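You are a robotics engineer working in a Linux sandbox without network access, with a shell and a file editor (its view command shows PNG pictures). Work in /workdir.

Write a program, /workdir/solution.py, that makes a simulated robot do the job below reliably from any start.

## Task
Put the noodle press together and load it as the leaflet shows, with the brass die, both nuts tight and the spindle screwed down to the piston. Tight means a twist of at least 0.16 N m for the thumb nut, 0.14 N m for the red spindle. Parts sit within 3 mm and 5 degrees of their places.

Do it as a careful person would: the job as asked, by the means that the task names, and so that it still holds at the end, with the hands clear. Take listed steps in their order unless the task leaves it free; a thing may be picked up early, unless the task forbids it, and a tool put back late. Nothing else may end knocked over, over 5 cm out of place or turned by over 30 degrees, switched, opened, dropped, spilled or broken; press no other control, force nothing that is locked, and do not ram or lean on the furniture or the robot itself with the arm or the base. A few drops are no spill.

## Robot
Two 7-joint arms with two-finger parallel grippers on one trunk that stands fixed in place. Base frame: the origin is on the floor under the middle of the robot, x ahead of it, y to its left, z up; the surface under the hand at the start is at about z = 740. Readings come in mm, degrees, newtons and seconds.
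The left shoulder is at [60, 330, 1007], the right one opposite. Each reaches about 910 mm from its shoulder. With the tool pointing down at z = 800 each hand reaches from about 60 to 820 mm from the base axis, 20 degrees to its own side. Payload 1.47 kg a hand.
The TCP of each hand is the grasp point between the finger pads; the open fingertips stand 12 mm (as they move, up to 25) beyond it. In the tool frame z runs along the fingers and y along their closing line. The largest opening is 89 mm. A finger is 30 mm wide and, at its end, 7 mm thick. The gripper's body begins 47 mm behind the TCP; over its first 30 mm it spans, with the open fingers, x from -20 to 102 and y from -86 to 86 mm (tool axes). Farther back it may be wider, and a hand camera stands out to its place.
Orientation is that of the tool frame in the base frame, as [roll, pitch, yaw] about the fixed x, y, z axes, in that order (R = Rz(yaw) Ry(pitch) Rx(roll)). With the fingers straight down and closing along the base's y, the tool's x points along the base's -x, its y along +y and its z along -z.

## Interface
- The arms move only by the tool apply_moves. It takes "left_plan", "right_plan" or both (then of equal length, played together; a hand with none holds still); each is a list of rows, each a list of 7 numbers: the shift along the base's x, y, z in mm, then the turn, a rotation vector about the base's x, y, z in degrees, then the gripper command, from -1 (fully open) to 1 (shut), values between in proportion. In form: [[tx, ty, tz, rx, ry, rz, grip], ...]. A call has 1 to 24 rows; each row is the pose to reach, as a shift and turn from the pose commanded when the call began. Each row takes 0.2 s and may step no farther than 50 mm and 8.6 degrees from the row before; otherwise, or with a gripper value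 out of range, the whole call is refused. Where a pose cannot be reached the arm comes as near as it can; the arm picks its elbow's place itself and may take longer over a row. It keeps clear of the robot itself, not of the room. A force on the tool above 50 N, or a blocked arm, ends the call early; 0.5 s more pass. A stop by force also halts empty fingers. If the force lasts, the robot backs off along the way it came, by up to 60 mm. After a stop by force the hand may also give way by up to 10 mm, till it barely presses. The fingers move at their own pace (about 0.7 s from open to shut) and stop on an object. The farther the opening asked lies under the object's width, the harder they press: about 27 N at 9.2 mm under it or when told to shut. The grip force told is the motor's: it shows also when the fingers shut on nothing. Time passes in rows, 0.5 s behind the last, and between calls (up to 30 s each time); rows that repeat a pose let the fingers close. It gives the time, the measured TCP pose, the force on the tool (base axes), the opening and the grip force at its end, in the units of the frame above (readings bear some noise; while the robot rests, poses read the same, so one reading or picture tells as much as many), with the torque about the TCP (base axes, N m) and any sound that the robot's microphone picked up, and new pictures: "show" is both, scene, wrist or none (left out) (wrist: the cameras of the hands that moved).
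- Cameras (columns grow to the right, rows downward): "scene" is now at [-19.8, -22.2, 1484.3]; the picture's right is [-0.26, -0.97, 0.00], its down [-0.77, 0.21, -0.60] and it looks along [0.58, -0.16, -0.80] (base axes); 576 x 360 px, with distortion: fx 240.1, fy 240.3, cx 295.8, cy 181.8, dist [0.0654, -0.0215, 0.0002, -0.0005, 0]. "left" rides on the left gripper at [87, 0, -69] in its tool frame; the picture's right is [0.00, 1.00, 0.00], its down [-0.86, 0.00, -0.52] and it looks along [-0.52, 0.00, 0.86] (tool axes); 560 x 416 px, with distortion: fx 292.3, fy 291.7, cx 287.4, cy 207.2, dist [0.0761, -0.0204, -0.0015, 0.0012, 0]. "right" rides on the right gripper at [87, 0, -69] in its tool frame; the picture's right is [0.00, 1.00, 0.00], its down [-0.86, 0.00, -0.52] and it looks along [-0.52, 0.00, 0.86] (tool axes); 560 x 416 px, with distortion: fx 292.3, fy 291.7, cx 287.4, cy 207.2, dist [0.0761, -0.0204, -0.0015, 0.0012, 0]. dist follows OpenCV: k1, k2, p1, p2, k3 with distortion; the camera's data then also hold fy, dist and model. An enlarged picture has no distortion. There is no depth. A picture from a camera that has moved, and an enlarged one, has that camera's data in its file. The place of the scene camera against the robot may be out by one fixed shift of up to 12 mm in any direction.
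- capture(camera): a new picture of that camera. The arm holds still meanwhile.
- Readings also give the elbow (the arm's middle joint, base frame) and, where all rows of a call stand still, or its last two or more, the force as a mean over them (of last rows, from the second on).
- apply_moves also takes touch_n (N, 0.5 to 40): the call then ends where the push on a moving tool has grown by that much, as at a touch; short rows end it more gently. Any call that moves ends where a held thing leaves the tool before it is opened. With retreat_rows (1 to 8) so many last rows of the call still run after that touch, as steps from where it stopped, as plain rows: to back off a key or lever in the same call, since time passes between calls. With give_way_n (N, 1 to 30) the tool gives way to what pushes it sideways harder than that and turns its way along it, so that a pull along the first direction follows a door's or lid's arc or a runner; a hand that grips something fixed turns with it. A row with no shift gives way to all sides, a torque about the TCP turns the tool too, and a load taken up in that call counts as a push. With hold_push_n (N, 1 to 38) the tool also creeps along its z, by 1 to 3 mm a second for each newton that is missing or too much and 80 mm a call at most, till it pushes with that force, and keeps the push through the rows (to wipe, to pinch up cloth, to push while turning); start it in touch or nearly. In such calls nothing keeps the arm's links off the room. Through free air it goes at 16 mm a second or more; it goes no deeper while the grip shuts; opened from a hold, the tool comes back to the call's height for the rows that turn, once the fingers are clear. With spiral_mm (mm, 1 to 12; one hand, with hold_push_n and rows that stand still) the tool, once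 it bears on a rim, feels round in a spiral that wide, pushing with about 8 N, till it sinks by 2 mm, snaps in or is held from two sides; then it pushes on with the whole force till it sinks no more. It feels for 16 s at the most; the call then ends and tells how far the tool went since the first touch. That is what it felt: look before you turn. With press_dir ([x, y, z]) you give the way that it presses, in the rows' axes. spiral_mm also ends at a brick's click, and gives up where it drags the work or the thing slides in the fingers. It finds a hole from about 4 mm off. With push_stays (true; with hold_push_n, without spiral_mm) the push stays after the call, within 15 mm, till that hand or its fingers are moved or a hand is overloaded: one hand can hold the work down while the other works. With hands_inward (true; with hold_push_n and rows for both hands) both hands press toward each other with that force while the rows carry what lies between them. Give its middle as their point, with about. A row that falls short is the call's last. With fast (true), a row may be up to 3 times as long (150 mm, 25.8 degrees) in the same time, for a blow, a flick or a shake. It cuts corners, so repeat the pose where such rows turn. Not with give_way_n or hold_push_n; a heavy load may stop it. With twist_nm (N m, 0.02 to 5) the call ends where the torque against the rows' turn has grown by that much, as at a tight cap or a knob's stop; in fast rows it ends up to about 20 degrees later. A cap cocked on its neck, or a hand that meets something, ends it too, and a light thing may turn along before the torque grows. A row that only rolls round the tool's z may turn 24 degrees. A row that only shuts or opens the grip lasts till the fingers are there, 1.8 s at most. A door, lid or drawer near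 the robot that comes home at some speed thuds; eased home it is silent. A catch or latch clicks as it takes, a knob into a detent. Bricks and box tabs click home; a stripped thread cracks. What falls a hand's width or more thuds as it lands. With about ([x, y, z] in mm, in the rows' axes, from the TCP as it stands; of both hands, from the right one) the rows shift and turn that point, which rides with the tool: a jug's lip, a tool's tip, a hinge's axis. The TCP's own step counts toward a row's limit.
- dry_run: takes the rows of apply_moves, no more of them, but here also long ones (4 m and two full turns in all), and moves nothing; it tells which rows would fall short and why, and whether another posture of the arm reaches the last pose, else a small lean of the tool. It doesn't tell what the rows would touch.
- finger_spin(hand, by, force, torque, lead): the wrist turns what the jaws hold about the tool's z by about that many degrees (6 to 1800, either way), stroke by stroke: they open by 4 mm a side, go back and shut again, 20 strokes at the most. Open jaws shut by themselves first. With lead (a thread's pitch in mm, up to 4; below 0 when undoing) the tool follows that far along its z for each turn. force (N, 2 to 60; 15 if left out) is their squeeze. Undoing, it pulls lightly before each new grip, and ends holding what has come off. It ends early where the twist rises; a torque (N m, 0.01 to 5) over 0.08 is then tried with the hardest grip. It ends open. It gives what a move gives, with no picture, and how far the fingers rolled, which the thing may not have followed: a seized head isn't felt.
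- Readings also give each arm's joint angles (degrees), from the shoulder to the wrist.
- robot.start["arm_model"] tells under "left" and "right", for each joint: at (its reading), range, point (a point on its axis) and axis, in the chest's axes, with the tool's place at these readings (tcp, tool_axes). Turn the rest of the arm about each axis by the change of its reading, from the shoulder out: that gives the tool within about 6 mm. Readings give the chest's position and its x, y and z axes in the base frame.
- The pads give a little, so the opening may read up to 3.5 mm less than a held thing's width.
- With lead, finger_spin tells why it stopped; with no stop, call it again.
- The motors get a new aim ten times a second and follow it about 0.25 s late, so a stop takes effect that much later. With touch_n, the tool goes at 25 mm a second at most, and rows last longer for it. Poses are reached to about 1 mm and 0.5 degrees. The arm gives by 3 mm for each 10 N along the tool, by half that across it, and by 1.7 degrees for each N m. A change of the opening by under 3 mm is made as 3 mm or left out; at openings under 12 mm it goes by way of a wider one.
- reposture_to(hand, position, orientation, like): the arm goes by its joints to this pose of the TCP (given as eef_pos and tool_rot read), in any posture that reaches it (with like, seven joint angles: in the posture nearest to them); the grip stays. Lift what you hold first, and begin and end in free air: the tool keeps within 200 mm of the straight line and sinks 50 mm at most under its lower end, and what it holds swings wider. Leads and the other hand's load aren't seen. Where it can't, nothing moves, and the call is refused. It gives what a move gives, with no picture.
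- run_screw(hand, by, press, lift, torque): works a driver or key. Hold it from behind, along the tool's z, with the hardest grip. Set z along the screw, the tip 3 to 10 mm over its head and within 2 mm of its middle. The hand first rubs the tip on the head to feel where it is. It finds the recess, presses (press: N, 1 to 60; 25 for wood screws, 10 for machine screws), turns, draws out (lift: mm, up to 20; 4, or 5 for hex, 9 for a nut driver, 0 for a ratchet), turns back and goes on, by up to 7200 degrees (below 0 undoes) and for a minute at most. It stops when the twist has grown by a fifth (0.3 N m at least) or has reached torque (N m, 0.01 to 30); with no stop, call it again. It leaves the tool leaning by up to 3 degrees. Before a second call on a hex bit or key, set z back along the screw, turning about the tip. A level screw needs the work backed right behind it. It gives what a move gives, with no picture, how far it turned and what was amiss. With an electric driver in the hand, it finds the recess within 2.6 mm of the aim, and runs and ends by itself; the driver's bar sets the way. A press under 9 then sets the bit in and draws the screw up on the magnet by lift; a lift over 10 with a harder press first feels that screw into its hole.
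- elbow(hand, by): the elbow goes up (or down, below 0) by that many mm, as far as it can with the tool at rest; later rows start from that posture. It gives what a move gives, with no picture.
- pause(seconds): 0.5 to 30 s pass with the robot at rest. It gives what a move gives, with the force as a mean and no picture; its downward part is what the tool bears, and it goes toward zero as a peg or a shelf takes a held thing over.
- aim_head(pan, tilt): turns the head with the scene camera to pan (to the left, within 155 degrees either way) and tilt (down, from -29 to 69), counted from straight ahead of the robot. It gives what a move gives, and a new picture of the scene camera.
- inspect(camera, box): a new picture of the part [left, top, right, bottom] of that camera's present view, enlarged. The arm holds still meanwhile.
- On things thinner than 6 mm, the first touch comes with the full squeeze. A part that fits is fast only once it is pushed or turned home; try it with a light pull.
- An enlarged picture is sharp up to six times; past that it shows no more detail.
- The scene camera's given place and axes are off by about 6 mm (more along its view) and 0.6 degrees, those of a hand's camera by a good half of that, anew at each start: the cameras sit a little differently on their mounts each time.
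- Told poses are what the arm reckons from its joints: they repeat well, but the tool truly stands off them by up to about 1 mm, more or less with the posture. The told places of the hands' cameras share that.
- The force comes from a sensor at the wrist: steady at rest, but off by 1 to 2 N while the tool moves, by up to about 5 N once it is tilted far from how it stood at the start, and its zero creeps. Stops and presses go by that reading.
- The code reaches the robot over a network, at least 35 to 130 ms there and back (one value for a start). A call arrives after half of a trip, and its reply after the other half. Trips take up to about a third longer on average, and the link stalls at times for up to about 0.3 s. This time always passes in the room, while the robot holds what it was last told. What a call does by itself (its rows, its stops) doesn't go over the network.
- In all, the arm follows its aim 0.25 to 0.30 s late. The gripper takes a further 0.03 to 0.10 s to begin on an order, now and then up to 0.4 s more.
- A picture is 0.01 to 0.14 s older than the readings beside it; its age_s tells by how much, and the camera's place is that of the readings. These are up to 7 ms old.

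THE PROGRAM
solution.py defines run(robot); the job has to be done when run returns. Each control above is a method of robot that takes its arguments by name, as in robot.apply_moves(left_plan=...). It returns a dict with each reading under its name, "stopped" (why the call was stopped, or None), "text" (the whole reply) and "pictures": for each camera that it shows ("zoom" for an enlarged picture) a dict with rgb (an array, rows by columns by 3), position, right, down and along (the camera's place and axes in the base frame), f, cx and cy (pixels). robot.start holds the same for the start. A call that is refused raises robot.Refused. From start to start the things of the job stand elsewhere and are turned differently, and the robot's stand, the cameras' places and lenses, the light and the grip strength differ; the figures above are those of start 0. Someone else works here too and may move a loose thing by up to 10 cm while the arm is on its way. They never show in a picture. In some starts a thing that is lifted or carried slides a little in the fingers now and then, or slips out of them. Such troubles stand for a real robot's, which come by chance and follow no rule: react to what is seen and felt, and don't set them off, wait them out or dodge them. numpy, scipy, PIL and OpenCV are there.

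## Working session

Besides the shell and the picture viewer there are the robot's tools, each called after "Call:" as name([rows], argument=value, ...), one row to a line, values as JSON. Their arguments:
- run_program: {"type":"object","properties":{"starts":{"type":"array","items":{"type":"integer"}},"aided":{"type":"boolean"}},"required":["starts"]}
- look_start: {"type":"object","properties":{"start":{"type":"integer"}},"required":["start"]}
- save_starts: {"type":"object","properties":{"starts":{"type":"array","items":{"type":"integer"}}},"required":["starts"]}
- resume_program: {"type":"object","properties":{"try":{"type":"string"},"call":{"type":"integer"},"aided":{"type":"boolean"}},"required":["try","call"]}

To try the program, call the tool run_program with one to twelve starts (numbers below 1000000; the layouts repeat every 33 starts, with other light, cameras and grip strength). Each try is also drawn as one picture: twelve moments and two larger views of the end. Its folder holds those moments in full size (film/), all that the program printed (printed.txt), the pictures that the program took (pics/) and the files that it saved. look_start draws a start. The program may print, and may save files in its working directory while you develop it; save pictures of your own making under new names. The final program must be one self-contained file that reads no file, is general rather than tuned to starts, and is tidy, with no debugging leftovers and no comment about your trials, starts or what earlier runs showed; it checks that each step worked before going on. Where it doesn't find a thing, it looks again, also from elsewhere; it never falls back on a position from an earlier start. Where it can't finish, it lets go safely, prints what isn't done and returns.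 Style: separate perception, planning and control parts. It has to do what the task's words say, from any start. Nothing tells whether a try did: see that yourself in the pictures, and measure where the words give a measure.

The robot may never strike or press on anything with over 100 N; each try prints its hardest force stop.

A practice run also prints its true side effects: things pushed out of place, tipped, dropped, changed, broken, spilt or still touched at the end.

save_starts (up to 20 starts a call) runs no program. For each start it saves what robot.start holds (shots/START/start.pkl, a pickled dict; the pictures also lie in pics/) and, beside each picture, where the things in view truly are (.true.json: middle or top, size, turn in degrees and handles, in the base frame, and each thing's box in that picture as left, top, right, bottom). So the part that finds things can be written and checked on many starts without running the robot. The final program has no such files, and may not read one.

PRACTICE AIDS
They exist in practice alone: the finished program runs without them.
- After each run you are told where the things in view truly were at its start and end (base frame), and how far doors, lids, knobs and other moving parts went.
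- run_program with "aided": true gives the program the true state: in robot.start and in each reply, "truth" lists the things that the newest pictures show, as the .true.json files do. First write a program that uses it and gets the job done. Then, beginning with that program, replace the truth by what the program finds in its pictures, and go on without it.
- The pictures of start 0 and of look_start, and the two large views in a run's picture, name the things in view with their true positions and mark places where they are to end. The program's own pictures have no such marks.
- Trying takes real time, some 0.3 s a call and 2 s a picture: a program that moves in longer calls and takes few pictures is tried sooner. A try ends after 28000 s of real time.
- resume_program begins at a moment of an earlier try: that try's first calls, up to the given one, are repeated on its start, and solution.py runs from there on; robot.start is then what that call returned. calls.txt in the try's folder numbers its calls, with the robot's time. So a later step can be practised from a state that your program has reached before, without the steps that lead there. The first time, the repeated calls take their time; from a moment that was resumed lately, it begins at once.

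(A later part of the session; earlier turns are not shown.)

```bash
cd /workdir; cat src/0_head.py src/1_geometry.py src/3_planning.py
```

```text
"""Puts the rice noodle press together and loads it, in the order of its leaflet.

The file has five parts:
  geometry    frames, and models of the parts, the gripper and the room
  perception  finds the parts in pictures by laying their models over the edges seen
  planning    postures, clearances, grasps and routes
  control     arm motions, guarded descents, gripping and screwing
  the job     the leaflet's steps, each with its check and its remedies

Lengths are in mm, angles in degrees, poses are 4 x 4 matrices in the base frame.
"""
import collections
import contextlib
import functools
import itertools
import math

import cv2
import numpy as np
from numpy.lib.stride_tricks import sliding_window_view
from scipy.spatial.distance import cdist
from scipy.spatial.transform import Rotation


class Trouble(Exception):
    """A step didn't work; the text says what was seen or felt. If it is final, another try won't help."""

    def __init__(self, text, final=False):
        super().__init__(text)
        self.final = final


# ======================================================================================
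# Geometry
# ======================================================================================

TABLE_Z = 740.0
X, Y, Z = np.eye(3)


def unit(v):
    v = np.asarray(v, float)
    return v / np.maximum(np.linalg.norm(v, axis=-1, keepdims=True), 1e-12)


def length(v):
    return float(np.linalg.norm(v))


def dot(a, b):
    return (a * b).sum(-1)


def wrap(degrees):
    return (degrees + 180.0) % 360.0 - 180.0


def bearing(v):
    return math.degrees(math.atan2(v[1], v[0]))


def angle_between(a, b):
    return math.degrees(math.acos(np.clip(unit(a) @ unit(b), -1.0, 1.0)))


def rotation(vector):
    """The matrix of a rotation vector given in degrees."""
    return cv2.Rodrigues(np.radians(np.asarray(vector, float)))[0]


def rotation_vector(matrix):
    return Rotation.from_matrix(matrix).as_rotvec(degrees=True)


def pose(place=(0, 0, 0), axes=None):
    frame = np.eye(4)
    frame[:3, 3] = place
    if axes is not None:
        frame[:3, :3] = axes
    return frame


def turn(vector):
    return pose(axes=rotation(vector))


def inverse(frame):
    return pose(-frame[:3, :3].T @ frame[:3, 3], frame[:3, :3].T)


def carry(frame, points):
    """Points given in a frame, or in each of an array of frames, in the parent's axes."""
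    turned = np.asarray(points, float) @ np.swapaxes(frame[..., :3, :3], -1, -2)
    return turned + (frame[:3, 3] if frame.ndim == 2 else frame[..., None, :3, 3])


def shifted(frame, shift):
    return pose(shift) @ frame


def backed(tool, way):
    """A tool's pose after it has drawn back along its own axis."""
    return tool @ pose(Z * -way)


def turned_about(frame, point, vector):
    """The frame after a turn about a point, both given in the parent's axes."""
    return pose(point) @ turn(vector) @ pose(-np.asarray(point, float)) @ frame


def swing(start, end):
    """The shortest rotation vector that takes one direction to another."""
    return unit(np.cross(start, end)) * angle_between(start, end)


def lean(frame):
    return angle_between(frame[:3, 2], Z)


def circle(radius, centre=(0.0, 0.0), count=72):
    angles = np.linspace(0, 2 * np.pi, count, endpoint=False)
    return np.stack([np.cos(angles), np.sin(angles)], 1) * np.reshape(radius, (-1, 1)) + centre


def rounded_box(half_x, half_y, radius):
    corners = []
    for quarter, signs in enumerate([(1, 1), (-1, 1), (-1, -1), (1, -1)]):
        angles = np.radians(90 * quarter + np.linspace(0, 90, 6))
        centre = np.multiply(signs, (half_x - radius, half_y - radius))
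        corners.append(centre + radius * np.stack([np.cos(angles), np.sin(angles)], 1))
    return np.vstack(corners)


class Section:
    """Tabulated signed distance to a flat figure."""

    def __init__(self, outline, holes=(), step=0.25):
        outline = np.asarray(outline, float)
        self.step = step
        self.low, self.high = outline.min(0) - 25.0, outline.max(0) + 25.0
        size = np.ceil((self.high - self.low) / step).astype(int) + 1
        mask = np.zeros(size[::-1], np.uint8)
        for figure, value in [(outline, 1)] + [(hole, 0) for hole in holes]:
            cv2.fillPoly(mask, [np.round((figure - self.low) / step * 16).astype(np.int32)], value, shift=4)
        outside, inside = (cv2.distanceTransform(m, cv2.DIST_L2, 5) for m in (1 - mask, mask))
        self.table = (outside - inside) * step

    def distance(self, u, v):
        near_u, near_v = np.clip(u, self.low[0], self.high[0]), np.clip(v, self.low[1], self.high[1])
        inner = self.table[((near_v - self.low[1]) / self.step + 0.5).astype(int),
                           ((near_u - self.low[0]) / self.step + 0.5).astype(int)]
        return inner + 0.8 * np.hypot(u - near_u, v - near_v)


def lathed(profile, x=0.0):
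    """Distance function of a solid of revolution; its (radius, height) profile starts and ends on the axis."""
    profile = np.asarray(profile, float)
    section = Section(np.vstack([profile, profile[::-1] * (-1, 1)]))
    return lambda p: section.distance(np.hypot(p[..., 0] - x, p[..., 1]), p[..., 2])


def tube(inner, outer, low, high):
    section = Section([(inner, low), (outer, low), (outer, high), (inner, high)])
    return lambda p: section.distance(np.hypot(p[..., 0], p[..., 1]), p[..., 2])


def slab(outline, low, high, holes=(), step=0.25):
    section = Section(outline, holes, step)

    def distance(p):
        side = section.distance(p[..., 0], p[..., 1])
        face = np.maximum(low - p[..., 2], p[..., 2] - high)
        return np.hypot(np.maximum(side, 0), np.maximum(face, 0)) + np.minimum(np.maximum(side, face), 0)
    return distance


def block(low, high):
    middle, half = np.add(low, high) / 2, np.abs(np.subtract(high, low)) / 2

    def distance(p):
        beyond = np.abs(p - middle) - half
        return np.linalg.norm(np.maximum(beyond, 0), axis=-1) + np.minimum(beyond.max(-1), 0)
    return distance


def loop(outline, height, weight=1.0, spacing=2.5):
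    """A closed level edge, as rows of point, tangent and the weight it has in a fit."""
    closed = np.vstack([outline, outline[:1]])
    run = np.concatenate([[0], np.cumsum(np.linalg.norm(np.diff(closed, axis=0), axis=1))])
    at = np.linspace(0, run[-1], max(20, int(run[-1] / spacing)), endpoint=False)

    def point(s):
        return np.stack([np.interp(s % run[-1], run, closed[:, 0]), np.interp(s % run[-1], run, closed[:, 1]),
                         np.full(len(s), float(height))], 1)
    return np.hstack([point(at), unit(point(at + 0.4) - point(at - 0.4)), np.full((len(at), 1), weight)])


def ring(radius, height, weight=1.0, x=0.0):
    return loop(circle(radius, (x, 0.0), 180), height, weight)


def patch(outline, height):
    return np.hstack([outline, np.full((len(outline), 1), float(height))])


class Shape:
    """A rigid thing in its own frame: z is up and its foot is at z = 0 when it stands as in the press.

    edges: its sharp edges; shafts: (x, radius, low, high, weight) of upright cylinders, which show an outline;
    spots: points on its faces that show its colour; period: the turn about z after which it looks the same;
    tilts: the turns about its x axis with which it may rest on the table, the usual one first;
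    squash: the factor by which its shafts are narrowed along y.
    """

    def __init__(self, name, solids, edges, shafts=(), spots=(), colour=None, period=0, tilts=(0,), squash=1.0):
        self.name, self.solids, self.shafts, self.colour = name, solids, shafts, colour
        self.period, self.tilts, self.squash = period, tilts, squash
        self.edges = np.vstack(edges)
        self.spots = np.vstack(spots)
        hoops = [patch(circle(radius, (x, 0), 12), z) for x, radius, low, high, _ in shafts
                 for z in np.linspace(low, high, 2 + int((high - low) / 12))]
        self.skin = np.vstack([self.edges[::2, :3]] + hoops)
        self.height = self.skin[:, 2].max()
        self.middle = np.array([0.0, 0.0, self.height / 2])
        self.radius = np.linalg.norm(self.skin - self.middle, axis=1).max()
        self._contours = {}

    def resting(self, tilt, yaw=0.0, place=(0.0, 0.0), roll=0.0):
        """Its frame when it rests on the table with its middle over a place."""
        frame = pose(axes=rotation(Z * yaw) @ rotation(X * tilt) @ rotation(Z * roll))
        height = TABLE_Z - (carry(frame, self.skin)[:, 2].min() if tilt else 0.0)
        return shifted(frame, np.append(np.subtract(place, carry(frame, self.middle)[:2]), height))

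    def yaws(self, tilt, step):
        """The turns about the vertical in which it looks different."""
        span = 360 if tilt % 180 else self.period
        return np.linspace(0, span, max(1, round(span / step)), endpoint=False)

    def distance(self, points):
        return np.min([solid(points) for solid in self.solids], axis=0)

    def contour(self, eye):
        """All edges and outlines for an eye at this place, hidden ones included."""
        rows = [self.edges]
        for x, radius, low, high, weight in self.shafts:
            heights = np.arange(low + 1.0, high - 0.5, 2.5)
            towards = (eye[0] - x, eye[1] / self.squash)
            spread = math.acos(min(1.0, radius / max(length(towards), 1e-6)))
            for side in (-spread, spread):
                angle = math.atan2(towards[1], towards[0]) + side
                rows.append([(x + radius * math.cos(angle), self.squash * radius * math.sin(angle), z, 0, 0, 1, weight)
                             for z in heights])
        return np.vstack(rows)

    def seen_from(self, direction):
        """The visible contour and colour spots for a far eye, kept per direction."""
        key = tuple(np.round(unit(direction) * 5))
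        if key not in self._contours:
            eye = self.middle + 8 * max(self.radius, 100) * unit(key)
            contour = self.contour(eye)
            self._contours[key] = (contour[in_sight(contour[:, :3], eye, self.distance)],
                                   self.spots[in_sight(self.spots, eye, self.distance)])
        return self._contours[key]


def in_sight(points, eye, distance):
    """Which points an eye sees past the solids of a distance function."""
    rays = unit(eye - points)
    far = np.minimum(np.linalg.norm(eye - points, axis=1) - 20.0, 320.0)
    run, free = np.full(len(points), 0.8), np.ones(len(points), bool)
    live = np.arange(len(points))
    for count in range(60):
        gap = distance(points[live] + rays[live] * run[live, None])
        free[live[gap < -0.45]] = False
        run[live] += np.maximum(gap, 0.7 + 0.04 * count)
        live = live[free[live] & (run[live] < far[live])]
        if not len(live):
            break
    return free


class Thing:
    """A shape at a pose."""

    def __init__(self, shape, frame, score=0.0):
        self.shape, self.frame, self.score = shape, frame, score

    @property
    def centre(self):
        return carry(self.frame, self.shape.middle)

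    @property
    def skin(self):
        return carry(self.frame, self.shape.skin)

    @property
    def lies_on_table(self):
        return self.skin[:, 2].min() < TABLE_Z + 8.0

    def distance(self, points):
        return self.shape.distance((points - self.frame[:3, 3]) @ self.frame[:3, :3])


def move_together(things, frame):
    """Moves the first of some things to a frame, and the others with it."""
    motion = frame @ np.linalg.inv(things[0].frame)
    motion = pose(motion[:3, 3], rotation(rotation_vector(motion[:3, :3])))
    for thing in things:
        thing.frame = motion @ thing.frame


POST_X, POST_TOP = 80.0, 215.0


def model_stand():
    base = rounded_box(110, 60, 6)
    post = [(0, 20), (9, 20), (9, 76), (6, 76), (6, 186), (5, 188), (4, 188), (4, 213.7), (3, POST_TOP), (0, POST_TOP)]
    edges = [loop(base, 27.5, 0.6), loop(base, 0.3, 0.15), ring(28.7, 26.4, 0.4)]
    solids, shafts = [slab(base, 0, 24), slab(base, 24, 28, [circle(28)])], []
    for x in (-POST_X, POST_X):
        solids.append(lathed(post, x))
        edges += [ring(9, 76, 0.5, x), ring(6, 186.6, 1.5, x), ring(4, 213.9, 1.0, x), ring(3, POST_TOP, 1.0, x)]
        shafts += [(x, 9, 34, 76, 0.5), (x, 6, 78, 186, 0.7), (x, 4, 190, 213, 2.0)]
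    spots = patch(np.array(list(itertools.product((-100, -55, 55, 100), (-45, -22, 22, 45)))), 28)
    return Shape("stand", solids, edges, shafts, [spots], "grey", 180)


def model_dish():
    profile = [(0, 0), (27, 0), (27, 6), (38, 15), (43.6, 26), (45, 37), (44, 37.4), (41.7, 37.1), (40.5, 27), (35, 17), (24, 9), (0, 8)]
    edges = [ring(44.9, 37.3), ring(41.7, 37.3), ring(43.9, 26, 0.1), ring(38, 15, 0.05), ring(27, 0, 0.1)]
    return Shape("dish", [lathed(profile)], edges, (), [patch(circle(r, count=8), z) for r, z in ((12, 9), (24, 10), (35, 18))],
                 "cream", tilts=(0, 180))


def model_cradle():
    half = np.array([(97.7, -12), (97.7, 12), (96.4, 16), (92.8, 18.4), (25, 37.6), (-25, 37.6), (-92.8, 18.4), (-96.4, 16)])
    outline = np.vstack([half, -half])
    holes = [circle(23.5)] + [circle(6.6, (x, 0)) for x in (-POST_X, POST_X)]
    edges = [loop(outline, 16, 0.6), loop(outline, 0, 0.3), ring(23.8, 15.2), ring(23.7, 0.3, 0.4)]
    edges += [ring(6.5, 15.5, 1.5, x) for x in (-POST_X, POST_X)]
    spots = patch(np.array(list(itertools.product((-60, -40, 40, 60), (-15, 0, 15)))), 16)
    return Shape("cradle", [slab(outline, 0, 16, holes)], edges, (), [spots], "wood", 180)


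def model_die(name, colour):
    profile = [(0, 0), (22.9, 0), (22.9, 8), (28.5, 8), (28.5, 19.1), (27.6, 20), (26.2, 20), (24.6, 18), (24.6, 12), (0, 12)]
    edges = [ring(28.35, 19.1), ring(25.85, 19.8, 0.6), ring(24.5, 18, 0.6), ring(24.55, 12.3, 0.4), ring(28.35, 8, 0.4), ring(22.9, 0, 0.2)]
    spots = [patch(circle(r, count=8), z) for r, z in ((9, 12), (20, 12), (27.5, 20), (14, 0))]
    return Shape(name, [lathed(profile)], edges, [(0, 28.5, 8, 20, 0.4)], spots, colour, tilts=(0, 180))


def model_barrel():
    edges = [ring(24, 69.5, 0.5), ring(21.9, 69.4), ring(24, 0.3, 0.4), ring(21.7, 0.3, 0.3)]
    spots = [patch(circle(22.8, count=12), z) for z in (0, 70)]
    return Shape("barrel", [tube(21.6, 24, 0, 70)], edges, [(0, 24, 0, 70, 0.4)], spots, "steel", tilts=(0, 90))


def model_dough(squash=1.0):
    """The dough; a grip narrows it along y."""
    profile = [(0, 0), (17.5, 0), (19.4, 2.5), (19.4, 50.5), (17.5, 53), (0, 53)]
    solid = lathed(profile)
    edges = [loop(circle(radius) * (1, squash), z, weight) for radius, z, weight in ((19.3, 2.0, 1.5), (18.8, 51.8, 1.0))]
    spots = [patch(circle(10, count=6), z) for z in (0, 53)] + [patch(circle(19.5, count=8), z) for z in (18, 38)]
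    return Shape("dough", [lambda p: solid(p / (1, squash, 1))], edges, [(0, 19.7, 3, 50, 1.0)], spots, "cream",
                 tilts=(0, 90), squash=squash)


def model_piston():
    profile = [(0, 0), (19.5, 0), (20.8, 1.5), (20.8, 15.3), (19.5, 17), (9, 17), (9, 34), (0, 34)]
< truncated lines 370-750 >
...osts, 1 + count), 20) for count in range(len(costs) // 6)], axis=0) / 2
        return costs.min(), self.frames[costs.argmin()]


Carry = collections.namedtuple("Carry", "cost side grip frames")


def best_carries(ends, sides=SIDES, count=1):
    """The cheapest ways to hold a shape with one grip at each of the given Holds, at most one per hand and family."""
    grips, queue = ends[0].grips, []
    for side in sides:
        bounds = sum(holds.bounds(side).min(1) for holds in ends) + [grip.cost for grip in grips]
        queue += [(bounds[number], side, number) for number in np.flatnonzero(np.isfinite(bounds))]
    found, tries = {}, collections.Counter()
    for bound, side, number in sorted(queue):
        if sum(way.cost <= bound for way in found.values()) >= count:
            break
        key = side, grips[number].family
        tries[key] += 1
        if tries[key] <= 6:
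            costs, frames = zip(*[holds.best(side, number) for holds in ends])
            cost = grips[number].cost + sum(costs)
            if cost < (found[key].cost if key in found else np.inf):
                found[key] = Carry(cost, side, grips[number], frames)
    return sorted(found.values(), key=lambda way: way.cost)[:count]


def free_spots(scene, shape, tilt, skip, count, near=None):
    """Frames in which a shape can be laid on the table, with room around it, and near a point or within both hands' reach."""
    places = np.array(list(itertools.product(range(320, 800, 30), range(-520, 600, 30))), float)
    yaws = shape.yaws(tilt, 45)
    frames = np.array([shape.resting(tilt, yaw, place) for place in places for yaw in yaws])
    skin = carry(frames, shape.skin[::3])
    room = scene.gaps(skin, 35.0, skip)[:, 1:].min(1) + 35.0
    room[carry(inverse(scene.table.frame), skin)[..., 0].min(1) < 50 - TABLE_DEPTH / 2] = 0
    reach = np.max([np.linalg.norm(skin.mean(1) - point, axis=1) for point in (SHOULDERS.values() if near is None else [near])], axis=0)
    merits, spots = np.where(room > 18, room - reach / 8, -np.inf), []
    while len(spots) < count and np.isfinite(merits.max()):
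        best = merits.argmax()
        spots.append(frames[best])
        apart = np.linalg.norm(skin - skin[best], axis=-1).max(1)
        merits[apart < 110] = -np.inf
    return spots


Relay = collections.namedtuple("Relay", "cost take")


def plan_relay(scene, picks, puts):
    """How a thing is first taken to a spot on the table, from where a hand can put it, or at least take it better."""
    shape, relays = picks.shape, []
    for tilt in {shape.tilts[0], min(shape.tilts, key=lambda tilt: abs(tilt - lean(picks.frames[0])))}:
        for spot in free_spots(scene, shape, tilt, picks.skip, 5):
            there = Holds(scene, shape, spot, picks.shift, picks.skip)
            for take in best_carries([picks, there]):
                onward = min((way.cost for way in best_carries([there, puts])), default=60.0)
                relays.append(Relay(take.cost + onward, take))
    return min(relays, key=lambda relay: relay.cost, default=None)


Strokes = collections.namedtuple("Strokes", "cost side grip frame angle")


def plan_strokes(holds):
    """The hand, grip, first frame and angle of the strokes that turn a thing clockwise on its thread."""
    angles = np.arange(0, 181, 360 // len(holds.frames))

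    def stroke_costs(costs):
        worst = np.maximum.accumulate(np.stack([np.roll(costs, count, -1) for count in range(len(angles))], -1), -1)
        return worst[..., 1:] + 400 / angles[1:]
    queue = [(bound + grip.cost, side, number) for side in SIDES
             for number, (grip, bound) in enumerate(zip(holds.grips, stroke_costs(holds.bounds(side)).min((1, 2)))) if grip.family[0] == 0]
    best = Strokes(np.inf, *[None] * 4)
    for bound, side, number in sorted(queue)[:80]:
        if bound < best.cost:
            costs = stroke_costs(holds.exact(side, number)) + holds.grips[number].cost
            first, count = np.unravel_index(costs.argmin(), costs.shape)
            if costs.min() < best.cost:
                best = Strokes(costs.min(), side, holds.grips[number], holds.frames[first], angles[count + 1])
    if best.side is None:
        raise Trouble(f"no hand can turn the {holds.shape.name}")
    return best


def free_turn(scene, side, tool, centre, opening):
    """How far a hand can turn clockwise about an upright axis."""
    tools = np.array([turned_about(tool, centre, Z * -angle) for angle in range(10, 181, 10)])
    free = np.isfinite(Postures(side, tools).strain()) & (scene.hand_gap(side, tools, opening) > 2.0)
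    return 10.0 * np.cumprod(free).sum()


Handover = collections.namedtuple("Handover", "cost take put second meeting")


def plan_handover(scene, picks, puts):
    """How one hand takes a thing and passes it to the other, which can put it; second is that one's pose on the thing."""
    pairs = [(take, put) for side in SIDES for take in best_carries([picks], [side], 14)
             for put in best_carries([puts], [other_side(side)], 6)]
    best = None
    for take, put in sorted(pairs, key=lambda pair: pair[0].cost + pair[1].cost):
        if best and take.cost + put.cost + 1.0 > best.cost:
            break
        first, seconds = take.grip.frame, symmetries(picks.shape) @ put.grip.frame
        leaving = gripper_at(np.array([backed(first, way) for way in (0, 15, 35)]), roomy_opening(take.grip.width))
        coming = gripper_at(np.stack([backed(seconds, way) for way in (0, 15, 35, HOVER)], 1), roomy_opening(put.grip.width))
        gaps = np.minimum(gap_between(coming, gripper_at(first, take.grip.width)).min(1),
                          gap_between(gripper_at(seconds, put.grip.width), leaving))
        for number in np.argsort(-gaps)[:4]:
            if gaps[number] > 2.5:
                cost, meeting = plan_meeting(scene, picks.skip, take.side, first, seconds[number])
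                cost += take.cost + put.cost + 2 * crowding(gaps[number:number + 1])
                if cost < (best.cost if best else np.inf):
                    best = Handover(cost, take, put, seconds[number], meeting)
    return best


@functools.lru_cache(None)
def meeting_poses(side):
    """Poses in front of the robot in which a hand may take something from the other."""
    inward = -1 if side == "left" else 1
    return np.array([tool_of(side, (x, y, z, inward * roll, pitch, spin))
                     for x, y, z in itertools.product((360, 440, 520), range(-210, 211, 70), (900, 980, 1060))
                     for roll, pitch, spin in itertools.product((0, 25, 50, 75), (-25, 0, 25), range(-120, 121, 30))])


def plan_meeting(scene, skip, giver, first, second):
    """The cost and the thing's frame where two hands with these poses on it can meet."""
    frames = meeting_poses(other_side(giver)) @ inverse(second)
    holders = ((giver, first), (other_side(giver), second))
    costs = (frames[:, 2, 3] - 900) / 100
    for side, grip in holders:
        live = np.isfinite(costs)
        costs[live] += np.maximum(*[Postures(side, backed(frames[live] @ grip, way)).strain() for way in (0, HOVER)])
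    for number in np.argsort(costs)[:min(150, np.isfinite(costs).sum())]:
        tools = [np.array([backed(frames[number] @ grip, way) for way in (0, HOVER)]) for _, grip in holders]
        arms = [arm_balls(side, each, 60) for (side, _), each in zip(holders, tools)]
        if (min(scene.gaps(*arm, skip).min() for arm in arms) >= scene.ROOMY
                and gap_between(*[Postures(side, each).balls() for (side, _), each in zip(holders, tools)]).min() > 40):
            return costs[number], frames[number]
    return np.inf, None


def plan_fetch(scene, picks, puts):
    """The best way to get a thing into a hand that can put it: a Carry, a Relay, a Handover, or None."""
    plans = [(way.cost, way) for way in best_carries([picks, puts])]
    for planner, good_enough, extra in ((plan_relay, 18, 2), (plan_handover, 32, 10)):
        if all(cost > good_enough for cost, _ in plans):
            plans += [(plan.cost + extra, plan) for plan in [planner(scene, picks, puts)] if plan]
    trace("plans", picks.shape.name, [(type(p).__name__, round(c, 1), getattr(p, "take", p).side, getattr(p, "take", p).grip.family) for c, p in plans])
    return min(plans, key=lambda pair: pair[0], default=(None, None))[1]


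def viewpoints(scene, side, target, distances):
    """Free tool poses from which a hand's camera looks at a point, and their costs."""
    tools, costs = [], []
    for distance, slant, azimuth, roll in itertools.product(distances, (15, 32, 50), range(0, 360, 30), range(0, 360, 30)):
        axes = rotation(Z * azimuth) @ rotation(Y * (180 - slant)) @ rotation(Z * roll)
        tools.append(pose(target - distance * axes[:, 2], axes) @ inverse(CAMERA_AT))
        costs.append(2 * math.log(distance / distances[0]) + (angle_between(tools[-1][:3, 2], -Z) / 35) ** 2)
    tools = np.array(tools)
    costs = costs + Postures(side, tools).strain()
    live = np.flatnonzero(costs < 6)
    live = live[(scene.hand_gap(side, shifted(tools[live], Z * -25), FULL_OPENING) >= scene.ROOMY) & (tools[live, 2, 3] > TABLE_Z + 130)]
    return tools[live], costs[live]


def varied(tools, costs, count):
    """Some cheap poses that are turned far against each other."""
    chosen = [costs.argmin()]
    while len(chosen) < count:
        apart = 3 - np.einsum("aij,bij->ab", tools[:, :3, :3], tools[chosen, :3, :3])
        chosen.append((4 * np.sqrt(np.maximum(apart.min(1), 0)) - costs).argmax())
    return tools[chosen]


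# --- routes ----------------------------------------------------------------------------------

def stance_of(side, tool):
    """A tool pose as place, tilt and spin, counted from the arm's own direction; mixing stances never overwinds the wrist."""
    local = rotation(Z * -bearing(tool[:3, 3] - SHOULDERS[side])) @ tool[:3, :3]
    tilt = swing(-Z, local[:, 2])
    return np.concatenate([tool[:3, 3], tilt[:2], [bearing(rotation(-tilt) @ local[:, 0])]])


def tool_of(side, stance):
    place, tilt, spin = np.array(stance[:3], float), np.append(stance[3:5], 0), stance[5]
    return pose(place, rotation(Z * bearing(place - SHOULDERS[side])) @ rotation(tilt) @ rotation(Z * spin) @ rotation(X * 180))


def poses_along(side, route, step, turn_step, eased=False):
    """Tool poses along a route of stances, without its start; eased ones lie closer together at each corner."""
    tools = []
    for start, end in zip(route, route[1:]):
        axes = np.array([tool_of(side, stance)[:3, :3] for stance in np.linspace(start, end, 7)])
        turning = 6 * np.linalg.norm(rotation_vector(axes[1:] @ np.swapaxes(axes[:-1], 1, 2)), axis=1).max()
        count = math.ceil(max(length(end[:3] - start[:3]) / step, turning / turn_step) - 0.01)
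        speeds = np.ones(count + 2 * eased * (count > 0))
        if eased:
            speeds = np.minimum(np.minimum(speeds.cumsum(), speeds.cumsum()[::-1]) / 2.5, 1.0)
        tools += [tool_of(side, start + (end - start) * share) for share in speeds.cumsum() / max(speeds.sum(), 1e-9)]
    return np.array(tools or [tool_of(side, route[-1])])


def within_reach(side, stance):
    """A stance drawn towards the shoulder until the arm reaches it."""
    inward = np.append(unit((SHOULDERS[side] - stance[:3]) * (1, 1, 0)), (0, 0, 0))
    return stance + inward * 1.3 * max(Postures(side, tool_of(side, stance)).reach - 630, 0)


def plain_routes(side, first, last, lowest):
    """Routes of stances that rise, cross and sink, some by way of the robot's side; the shortest first."""
    routes = [[first, last]] if length(first[:3] - last[:3]) < 60 or min(first[2], last[2]) > lowest else []
    middle = (first + last) / 2
    inward = np.append(unit((SHOULDERS[side] - middle[:3]) * (1, 1, 0)), (0, 0, 0))
    for height in np.arange(max(lowest, min(first[2], last[2])), 1200, 30):
        a, b, via = (within_reach(side, np.concatenate([stance[:2], [height], stance[3:]])) if stance[2] < height else stance
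                     for stance in (first, last, middle))
        routes.append([first, a, b, last])
        for way in (110, 220):
            routes += [[first, a, via + way * inward, b, last], [first, a, a + way * inward, b + way * inward, b, last]]

    def effort(route):
        steps = np.diff(np.array(route)[:, :3], axis=0)
        return np.linalg.norm(steps, axis=1).sum() + np.abs(steps[:, 2]).sum() / 2
    return sorted(routes, key=effort)


def winding_route(first, last, lowest, is_free):
    """Grows free legs from either end towards random stances until they meet; gives None if they don't."""
    scale, random = np.array([1, 1, 1, 3, 3, 1.5]), np.random.default_rng(0)
    low, high = np.minimum(first, last) - (250, 200, 0, 25, 25, 50), np.maximum(first, last) + (40, 200, 250, 25, 25, 50)
    low[2] = max(low[2], lowest)
    trees = [[first]], [[last]]

    def nearest(tree, stance):
        return min(tree, key=lambda branch: length((branch[-1] - stance) * scale))
    for count in range(500):
        aim = random.uniform(low, high)
        branch = nearest(trees[count % 2], aim)
        end = branch[-1] + (aim - branch[-1]) * min(1.0, 100 / length((aim - branch[-1]) * scale))
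        if is_free([branch[-1], end]):
            trees[count % 2].append(branch + [end])
            rest = nearest(trees[1 - count % 2], end)
            if is_free([end, rest[-1]]):
                route = (branch + [end] + rest[::-1])[::-1 if count % 2 else 1]
                for index in range(len(route) - 2, 0, -1):
                    if is_free([route[index - 1], route[index + 1]]):
                        del route[index]
                return route
    return None


def plan_route(scene, side, start, end, opening, load=None, other_arm=None):
    """Stances through which a hand goes from one tool pose to another in free air, as low and direct as it can."""
    first, last = stance_of(side, start), stance_of(side, end)
    at_ends = scene.hand_gap(side, np.array([start, end]), opening, load, other_arm)
    lowest = TABLE_Z + (115.0 if load is None else 82.0 + max(load.skin[:, 2].max(), 25.0))

    def is_free(route, margin=9.0):
        tools = poses_along(side, route, 14, 6)
        ways = [np.linalg.norm(tools[:, :3, 3] - stance[:3], axis=1) for stance in (first, last)]
        needed = np.minimum(margin, np.minimum(*[gap - 1.5 + 0.1 * way for gap, way in zip(at_ends, ways)]))
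        return (np.isfinite(Postures(side, tools[ways[0] > 40]).strain(1.0)).all()
                and (scene.hand_gap(side, tools, opening, load, other_arm) > needed).all())
    for margin, route in itertools.product((22.0, 9.0), plain_routes(side, first, last, lowest)):
        if is_free(route, margin):
            return route
    route = winding_route(first, last, lowest, is_free)
    trace("winding", route and np.round(route))
    if route is None:
        raise Trouble(f"there is no free way for the {side} hand")
    return route
```

```bash
cd /workdir; sed -n 335,452p src/1_geometry.py; sed -n 1,270p src/3_planning.py
```

```text
def model_piston():
    profile = [(0, 0), (19.5, 0), (20.8, 1.5), (20.8, 15.3), (19.5, 17), (9, 17), (9, 34), (0, 34)]
    edges = [ring(20.05, 16.2), ring(20.5, 1.2, 0.7), ring(8.8, 33.2)]
    spots = [patch(circle(15, count=8), z) for z in (0, 17)] + [patch(circle(4, count=3), 34)]
    return Shape("piston", [lathed(profile)], edges, [(0, 20.8, 1, 16, 1.0), (0, 9, 17, 33, 0.4)], spots, "black", tilts=(0, 90, 180))


def model_bar():
    outline = rounded_box(96, 14, 4)
    holes = [circle(7.3)] + [circle(4.8, (x, 0)) for x in (-POST_X, POST_X)]
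    edges = [loop(outline, 13.7, 0.7), loop(outline, 0, 0.2), ring(11.9, 16.3), ring(8.1, 17, 0.6), ring(7.2, 16.2, 0.4)]
    edges += [ring(radius, z, 1.5, x) for radius, z in ((4.5, 13.2), (5.3, 14)) for x in (-POST_X, POST_X)]
    spots = [np.array([(x, y, z) for x in (-62, -45, -28, 28, 45, 62)])
             for y, z in ((-7, 14), (7, 14), (0, 0), (-14, 7), (14, 7))]
    return Shape("cross bar", [slab(outline, 0, 14, holes), tube(7.3, 12, 10, 16.6)], edges, (), spots, "steel", 180,
                 (0, 90, 180))


def model_nut():
    section = Section([(4.1, 0), (9, 0), (9, 7), (15, 7), (15, 16), (14, 17), (4.1, 17)])
    edges = [ring(14.05, 16.9), ring(14.9, 16, 0.3), ring(4.85, 16.9, 1.5), ring(15, 7.2, 0.4), ring(9, 0, 0.5), ring(4.8, 0, 1.0)]
    spots = [patch(circle(9.5, count=8), 17), patch(circle(12, count=8), 7), patch(circle(15, count=8), 12)]
    return Shape("thumb nut", [lambda p: section.distance(np.hypot(p[..., 0], p[..., 1]), p[..., 2])], edges,
                 [(0, 15, 7, 16, 0.5)], spots, "brass", tilts=(0, 180, 90))


SHAFT, KNOB_TOP = 48.0, 65.0


def model_spindle():
    lobes = 1 + 0.065 * np.cos(6 * np.linspace(0, 2 * np.pi, 144, endpoint=False))
    knob, top = circle(22.1 * lobes, count=144), circle(19.7 * lobes, count=144)
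    edges = [loop(knob, KNOB_TOP - 3, 0.5), loop(knob, SHAFT + 0.5), loop(top, KNOB_TOP, 0.8), ring(4.5, 0.3, 3.0)]
    solids = [slab(knob, SHAFT, KNOB_TOP - 3), slab(top, SHAFT, KNOB_TOP), lathed([(0, 0), (4.5, 0), (6.9, 3), (6.9, 50), (0, 50)])]
    spots = [patch(circle(14, count=6), z) for z in (SHAFT, KNOB_TOP)] + [patch(knob[::12], 55)]
    return Shape("spindle", solids, edges, [(0, 6.9, 3, SHAFT, 1.0)], spots, "red", 60, (71, 180))


def model_rest():
    outline = rounded_box(28, 28, 3)
    return Shape("spindle rest", [slab(outline, 0, 30)], [loop(outline, 30), loop(outline, 0, 0.5), ring(8, 30)], (),
                 [patch(circle(18, count=8), 30)], "pine", 90)


def model_board():
    return Shape("dough board", [lathed([(0, 0), (38, 0), (38, 5), (0, 5)])], [ring(38, 5)], (),
                 [patch(circle(r, count=8), 5) for r in (14, 29)], "pine")


def model_leaflet():
    """The leaflet on its easel; it faces -x and its lower edge runs along y."""
    face = pose((0, 0, 1), rotation(Y * -64))
    edges = loop(rounded_box(148.5, 210, 0.5) + (148.5, 0), 0, spacing=8)
    edges = np.hstack([carry(face, edges[:, :3]), edges[:, 3:6] @ face[:3, :3].T, edges[:, 6:]])
    spots = [carry(face, [(u, v, 0) for u in (4, 293) for v in np.linspace(-200, 200, 9)]),
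             carry(face, [(u, v, 0) for u in np.linspace(20, 280, 6) for v in (-206, 206)])]
    easel = Section([(0, 0), (180, 0), (180, 266), (135, 266)], step=1.0)
    return Shape("leaflet", [lambda p: np.maximum(easel.distance(p[..., 0], p[..., 2]), np.abs(p[..., 1]) - 210)],
                 [edges], (), spots, "paper", 360)


TABLE_DEPTH = 700.0


def model_table():
    """The right end of the table top; x runs to the back and y to the left.

    Its solids are the walls behind and beside it and the things of the next work place.
    """
    front, right = -TABLE_DEPTH / 2, -500.0
    edges = loop(np.array([(front, right), (-front, right), (-front, 500), (front, 500)]), 0, spacing=12)
    edges = edges[edges[:, 1] < 499]
    edges[edges[:, 0] < front + 1, 2] = -25
    spots = [(x, y, 0) for x in (front + 20, -front - 25) for y in np.linspace(right + 25, 450, 10)]
    spots += [(x, right + 25, 0) for x in np.linspace(-270, 270, 7)]
    solids = [lambda p: np.minimum(-front - p[..., 0], p[..., 1] - right) + 5, block((front, 740, -50), (-front, 1500, 110))]
    return Shape("table", solids, [edges], (), [np.array(spots)], "teak", 360)


LEAFLET, TABLE = model_leaflet(), model_table()
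STAND, DISH, CRADLE, BARREL, DOUGH = model_stand(), model_dish(), model_cradle(), model_barrel(), model_dough()
DIE, STEEL_DIE = model_die("brass die", "brass"), model_die("steel die", "steel")
PISTON, BAR, NUT, SPINDLE, REST, BOARD = model_piston(), model_bar(), model_nut(), model_spindle(), model_rest(), model_board()

# The gripper, in the tool frame.
FULL_OPENING = 89.0
CAMERA_AT = pose((87, 0, -69), np.array([[0, 1, 0], [-0.8555, 0, -0.5179], [-0.5179, 0, 0.8555]]).T)


def fingertip(opening):
    """How far the fingertips stand beyond the TCP; the linkage swings them forward as they close."""
    return math.sqrt(55.0 ** 2 - (opening / 2 - 9.0) ** 2) - 30.0


def finger_blocks(opening):
    half, tip = opening / 2, fingertip(opening)
    blocks = []
    for side in (-1, 1):
        blocks += [((-15.5, side * half, tip - 38), (15.5, side * (half + 6), tip)),
                   ((-10, side * (half + 6), tip - 50), (10, side * (half + 12.5), tip - 7.5)),
                   ((-15, side * half, tip - 70), (15, side * (half + 20), tip - 38))]
    return blocks


def grip_depth(load, opening):
    """How far in from the pads' borders a thing in the tool frame still bears on them."""
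    across, back = (grid.ravel() for grid in np.mgrid[-15:15.1:1.5, 0:30:1.0])
    gaps = [load.distance(np.stack([across, np.full(len(back), side * (opening / 2 - 1)), fingertip(opening) - back], 1)) for side in (-1, 1)]
    return max(np.minimum(15 - np.abs(across), back)[gap < max(gap.min(), 0) + 1.0].max() for gap in gaps)


def fingers_at(tool, opening):
    """Distance function of the two fingers."""
    solids, back = [block(low, high) for low, high in finger_blocks(opening)], inverse(tool)
    return lambda points: np.min([solid(carry(back, points)) for solid in solids], axis=0)



# ======================================================================================
# Planning
# ======================================================================================

SIDES = ("left", "right")
SHOULDERS = {"left": np.array([60.0, 330.0, 1007.0]), "right": np.array([60.0, -330.0, 1007.0])}
UPPER_ARM, UPPER_CRANK = math.hypot(52.5, 293.0), math.atan2(52.5, 293.0)
FOREARM, FOREARM_CRANK = math.hypot(77.5, 342.5), math.atan2(77.5, 342.5)
WRIST_BACK, WRIST_ASIDE = 247.0, 76.0
HOVER = 75.0


def other_side(side):
    return SIDES[1 - SIDES.index(side)]


class Postures:
    """The elbow-up postures of an arm for an array of tool poses."""

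    def __init__(self, side, tools):
        self.side, axis = side, tools[..., :3, 2]
        flange = tools[..., :3, 3] - WRIST_BACK * axis - SHOULDERS[side]
        aside = unit(axis * dot(flange, axis)[..., None] - flange)
        for _ in range(5):
            wrist = flange + WRIST_ASIDE * aside
            self.reach = np.linalg.norm(wrist, axis=-1)
            span, along = np.clip(self.reach, 100, UPPER_ARM + FOREARM - 0.1)[..., None], unit(wrist)
            hinge = unit(np.cross(Z, along))
            ahead = (span ** 2 + UPPER_ARM ** 2 - FOREARM ** 2) / (2 * span)
            elbow = ahead * along + np.sqrt(UPPER_ARM ** 2 - ahead ** 2) * np.cross(along, hinge)
            link = unit(wrist - elbow)
            forearm = math.cos(FOREARM_CRANK) * link + math.sin(FOREARM_CRANK) * np.cross(hinge, link)
            wrist_hinge = unit(np.cross(forearm, axis))
            aside = np.cross(wrist_hinge, axis)
        upper = np.arctan2(dot(elbow, np.cross(hinge, Z)), elbow[..., 2]) - UPPER_CRANK
        bend = np.arccos(np.clip(dot(unit(elbow), link), -1, 1)) + UPPER_CRANK + FOREARM_CRANK
        self.joints = np.degrees(np.stack([
            np.arctan2(along[..., 1], along[..., 0]), upper, 0 * upper, bend,
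            np.arctan2(dot(np.cross(hinge, wrist_hinge), forearm), dot(hinge, wrist_hinge)),
            np.arccos(np.clip(dot(forearm, axis), -1, 1)),
            np.arctan2(-dot(tools[..., :3, 0], wrist_hinge), -dot(tools[..., :3, 0], aside))], -1))
        self.elbow, self.wrist, self.forearm = elbow + SHOULDERS[side], wrist + SHOULDERS[side], forearm

    @property
    def readings(self):
        """The joint angles as the robot counts them: the left arm mirrors the right."""
        return self.joints * ((-1, 1, -1, 1, -1, 1, -1) if self.side == "left" else 1)

    def strain(self, slack=0.0):
        """A cost for coming near the arm's limits, infinite beyond them; slack widens them a little."""
        swivel, _, _, _, twist, bend, roll = np.moveaxis(self.joints, -1, 0)
        inward = swivel if self.side == "right" else -swivel
        loads = [(self.reach, 590, 638, 5), (-self.reach, -290, -200, 20), (np.abs(roll), 85, 135, 12), (inward, 50, 85, 5),
                 (np.abs(twist), 30, 115, 15), (-bend, -35, -14, 6), (bend, 120, 150, 10)]
        return sum(np.where(value > limit + slack * spare, np.inf, 2 * (np.maximum(value - easy, 0) / (limit - easy)) ** 2)
                   for value, easy, limit, spare in loads)

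    def balls(self):
        """Centres and radii of balls that cover the arm from the elbow to the wrist."""
        centres = [self.elbow] + [self.wrist - self.forearm * back for back in range(0, 301, 50)]
        return np.stack(centres, -2), np.array([75.0, 70, 70, 60, 55, 55, 55, 60])


@functools.lru_cache(None)
def gripper_balls(opening):
    """Centres and radii of balls that cover the gripper, in the tool frame; the first ten are its fingertips."""
    half, tip, linkage = opening / 2, fingertip(opening), 32 + 36 * opening / FULL_OPENING
    balls = [(x, side * (half + 3), tip - back, 3.2) for back in (3, 9, 16, 24, 32) for side in (-1, 1) for x in (-12.5, -6, 0, 6, 12.5)]
    for side in (-1, 1):
        balls += [(x, side * (half + 6.5), tip - back, 6.5) for x in (-4, 4) for back in (14, 22, 30)]
        balls += [(x, side * (half + 10), tip - back, 14) for x in (-4, 4) for back in (46, 60)]
        balls += [(0, side * linkage * share, -62, 22) for share in (0.3, 0.65, 1.0)]
        balls += [(0, side * 24, z, 30) for z in (-72, -95)] + [(0, side * 14, z, 40) for z in (-115, -145)]
    balls += [(-40, 0, -88, 20), (-40, 0, -108, 20), (87, 0, -69, 21)]
    balls += [(80 - 47 * share, 0, -80 - 40 * share, 11) for share in np.linspace(0, 1, 6)]
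    balls += [(0, 0, z, 52) for z in (-190, -220, -250)]
    return np.array(balls)[:, :3], np.array(balls)[:, 3]


def gripper_at(tools, opening):
    centres, radii = gripper_balls(round(opening))
    return carry(tools, centres), radii


def arm_balls(side, tools, opening, load=None):
    """The balls of a hand, its arm and what it holds."""
    sets = [gripper_at(tools, opening), Postures(side, tools).balls()]
    if load is not None:
        sets.append((carry(tools, load.skin[::2]), np.zeros(len(load.skin[::2]))))
    return np.concatenate([centres for centres, _ in sets], -2), np.concatenate([radii for _, radii in sets])


def gap_between(balls, others):
    """The least gap between two sets of balls; the first may be an array of sets."""
    spans = cdist(balls[0].reshape(-1, 3), others[0].reshape(-1, 3)) - np.resize(others[1], others[0].size // 3)
    return (spans.min(1).reshape(balls[0].shape[:-1]) - balls[1]).min(-1)


class Scene:
    """What is known of the room: the table with its walls, and the things on it."""

    ROOMY = 30.0

    def __init__(self, table, things):
        self.table, self.things = table, things

    def of(self, shape):
        return [thing for thing in self.things if thing.shape is shape]

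    def gaps(self, centres, radii, skip=()):
        """The least gap between sets of balls and the table top, the walls and each thing, along the last axis."""
        radii = np.broadcast_to(radii, centres.shape[:-1])
        gaps = [(centres[..., 2] - radii).min(-1) - TABLE_Z, (self.table.distance(centres) - radii).min(-1) - 10.0]
        for thing in self.things:
            if thing not in skip:
                size = thing.shape.radius + self.ROOMY + (100.0 if thing.shape is LEAFLET else 0.0)
                offsets = centres - thing.centre
                near = np.einsum("...i,...i", offsets, offsets) < (size + radii) ** 2
                if near.any():
                    gap = np.full(near.shape, self.ROOMY)
                    gap[near] = thing.distance(centres[near]) - radii[near]
                    gaps.append(gap.min(-1))
        return np.minimum(np.stack(gaps, -1), self.ROOMY)

    def hand_gap(self, side, tools, opening, load=None, other_arm=None):
        """The least gap to anything for each pose of a hand, its arm and what it holds."""
        balls = arm_balls(side, tools, opening, load)
        gap = self.gaps(*balls).min(-1)
        return gap if other_arm is None else np.minimum(gap, gap_between(balls, other_arm))

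    def on_table(self, points, border=0.0):
        local = carry(inverse(self.table.frame), points)
        return bool((local[..., 0] > border - TABLE_DEPTH / 2).all() and (self.table.distance(points) > border).all())


def crowding(gaps):
    """A cost for narrow gaps, summed over the last axis."""
    return np.where(gaps < 1.0, np.inf, 2.0 * np.exp(-np.maximum(gaps, 0) / 4.0)).sum(-1)


# --- grips -----------------------------------------------------------------------------------

# Where the pads can bear on a shape: a frame whose y is the closing line, the stretch of its z that they can
# touch, the width there, and a cost.
Pinch = collections.namedtuple("Pinch", "frame low high width cost")
PINCHES = {
    DISH: [Pinch(pose((0, 42.2, 32), rotation(X * -8)), -7, 6, 6.5, 0), Pinch(pose(), 0, 6, 54, 2)],
    CRADLE: [Pinch(pose((0, 28.8, 0)), 1, 15, 18.5, 0.3), Pinch(pose(), 1, 15, 76, 0)],
    DIE: [Pinch(pose(), 8, 19, 57, 0)],
    BARREL: [Pinch(pose(), 1, 69, 48, 0), Pinch(pose((22.5, 0, 35), rotation(X * 90)), -7, 7, 70, 3)],
    DOUGH: [Pinch(pose(), 41, 51, 39.4, 0), Pinch(pose(), 2, 14, 39.4, 3)],
    PISTON: [Pinch(pose(), 18, 33, 18, 0), Pinch(pose(), 2, 15, 41.6, 1), Pinch(pose((0, 0, 17), rotation(X * 90)), -8, 8, 34, 3)],
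    BAR: [Pinch(pose((x, 0, 0)), 0, 14, 28, abs(x) / 20) for x in (0, -32, 32)] + [Pinch(pose((32, 0, 7), rotation(X * 90)), -14, 14, 14, 3)],
    NUT: [Pinch(pose(), 7.5, 16, 29.6, 0), Pinch(pose(), 0, 6.5, 18, 2), Pinch(pose((0, 0, 8.5), rotation(X * 90)), -9, 9, 17, 3)],
    SPINDLE: [Pinch(pose(), 49, 62, 42, 0), Pinch(pose(), 4, 42, 14, 0)],
}
PITCHES = sorted({*range(-180, 180, 15), -37, -22, -10, -5, 5, 10, 22, 37})
Grip = collections.namedtuple("Grip", "frame width cost family")


def roomy_opening(width):
    return min(width + 14.0, FULL_OPENING)


@functools.lru_cache(None)
def grips_of(shape):
    """All ways to hold a shape, as tool poses in its frame; the members of a family differ only by a small shift."""
    grips = []
    for number, pinch in enumerate(PINCHES[shape]):
        heights = np.arange(pinch.low + 0.25, pinch.high, 0.5)
        line = carry(pinch.frame, heights[:, None] * Z)
        for pitch, flip in itertools.product(PITCHES, (0, 180)):
            attitude = pinch.frame @ pose(Z * heights.mean(), rotation(Y * pitch) @ rotation(X * 180) @ rotation(Z * flip))
            for aside, depth in itertools.product((0, -8, 8), np.arange(-18, 22.1, 2.0)):
                tool = attitude @ pose((aside, 0, depth - fingertip(pinch.width)))
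                on_pad = carry(inverse(tool), line) - Z * fingertip(pinch.width)
                borne = 0.5 * ((np.abs(on_pad[:, 0]) < 13) & (on_pad[:, 2] < -1) & (on_pad[:, 2] > -34)).sum()
                if borne >= 4 and (aside == 0 or abs(wrap(2 * pitch)) > 20):
                    cost = pinch.cost + 16 / min(borne, 22) + 0.03 * abs(aside) + 0.01 * abs(depth - 8)
                    grips.append(Grip(tool, pinch.width, cost, (number, pitch, flip)))
    free = []
    for grip in grips:
        centres, radii = gripper_at(np.array([grip.frame, backed(grip.frame, 15), backed(grip.frame, 35)]), roomy_opening(grip.width))
        closed, _ = gripper_at(grip.frame, grip.width)
        free.append((shape.distance(centres) - radii).min() > 1.0 and (shape.distance(closed) - radii).min() > -1.5)
    return [grip for grip, ok in zip(grips, free) if ok]


def symmetries(shape):
    return np.array([turn(Z * yaw) for yaw in range(0, 360, shape.period or 15)])


def rolled_like(frame, like):
    """A frame turned about its own z so that it differs least from another."""
    across = frame[:3, :3].T @ like[:3, :3]
    return frame @ turn(Z * math.degrees(math.atan2(across[1, 0] - across[0, 1], across[0, 0] + across[1, 1])))


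def nearest_twin(shape, frame, like):
    """Of the frames in which a shape looks the same, the one that is turned least against another."""
    if not shape.period:
        return rolled_like(frame, like)
    yaw = bearing(frame[:3, :3].T @ rolled_like(frame, like)[:3, 0])
    return frame @ turn(Z * shape.period * round(yaw / shape.period))


class Holds:
    """The ways for each hand to hold a shape at a frame, coming along the tool's axis and leaving with it by a shift.

    The same holds serve to take a thing and, the other way round, to put it. upright weighs the tool's tilt;
    a threaded thing is best held so that the hand can go on to turn it clockwise; slack (0 to 1) gives up margins.
    """

    def __init__(self, scene, shape, frame, shift, skip=(), grips=None, upright=1.0, threaded=False, slack=0.0):
        self.scene, self.shape, self.shift, self.skip, self.grips = scene, shape, shift, skip, grips or grips_of(shape)
        self.threaded, self.slack = threaded, slack
        self.frames = frame @ symmetries(shape)
        self.tools = tools = self.frames[None] @ np.array([grip.frame for grip in self.grips])[:, None]
        tips = np.array([gripper_balls(round(grip.width))[0][:10] for grip in self.grips])
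        tilts = np.degrees(np.arccos(np.clip(-tools[..., 2, 2], -1, 1)))
        live = tilts < 80
        self.floor = np.full(live.shape, np.inf)
        self.floor[live] = self._crowding(carry(tools[live], tips[np.nonzero(live)[0]])[:, None], 3.2)
        live = np.isfinite(self.floor)
        self.costs, self._exact = {}, {}
        for side in SIDES:
            there = Postures(side, tools[live])
            strain = np.max([there.strain(slack), Postures(side, shifted(tools[live], shift)).strain(slack),
                             Postures(side, backed(tools[live], HOVER)).strain(0.5 + slack)], axis=0)
            self.costs[side] = np.full(live.shape, np.inf)
            self.costs[side][live] = (strain + upright * (tilts[live] / 25) ** 2 + (there.reach / 900) ** 2
                                      + ((there.joints[:, 6] + 90 * threaded) / 200) ** 2)

    def _crowding(self, centres, radii, share=1.0):
        """The cost of the narrowest gaps on ways of sets of balls."""
        return crowding(self.scene.gaps(centres, radii, self.skip).min(1) * share + 3.0 * self.slack)

    def shun(self, tries):
        """Makes holds dearer by how often they have been tried, counted by hand and family."""
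        for side in SIDES:
            self.costs[side] += np.array([[0.7 * tries[side, grip.family] ** 2] for grip in self.grips])
        return self

    def bounds(self, side):
        """For each grip and frame, a cost that the hold can't go under."""
        return self.costs[side] + self.floor

    def exact(self, side, number):
        """The costs of the holds with one grip, for each of the frames in which the shape looks the same."""
        if (side, number) not in self._exact:
            costs = self._exact[side, number] = self.costs[side][number].copy()
            live = np.isfinite(costs)
            if live.any():
                tools, width = self.tools[number, live], self.grips[number].width
                coming = np.stack([backed(tools, way) for way in np.linspace(0, HOVER, 5)], 1)
                leaving = np.stack([shifted(tools, shift) for shift in np.linspace(0, self.shift, 2 + int(length(self.shift) / 20))], 1)
                arm = Postures(side, np.concatenate([coming[:, ::4], leaving[:, -1:]], 1))
                costs[live] += self._crowding(*arm.balls(), 0.5) + np.maximum(
                    self._crowding(*gripper_at(coming, roomy_opening(width))), self._crowding(*gripper_at(leaving, width)))
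        return self._exact[side, number]

    def best(self, side, number):
        costs = self.exact(side, number)
        if self.threaded:
            costs = costs + np.mean([np.minimum(np.roll(costs, 1 + count), 20) for count in range(len(costs) // 6)], axis=0) / 2
        return costs.min(), self.frames[costs.argmin()]
```

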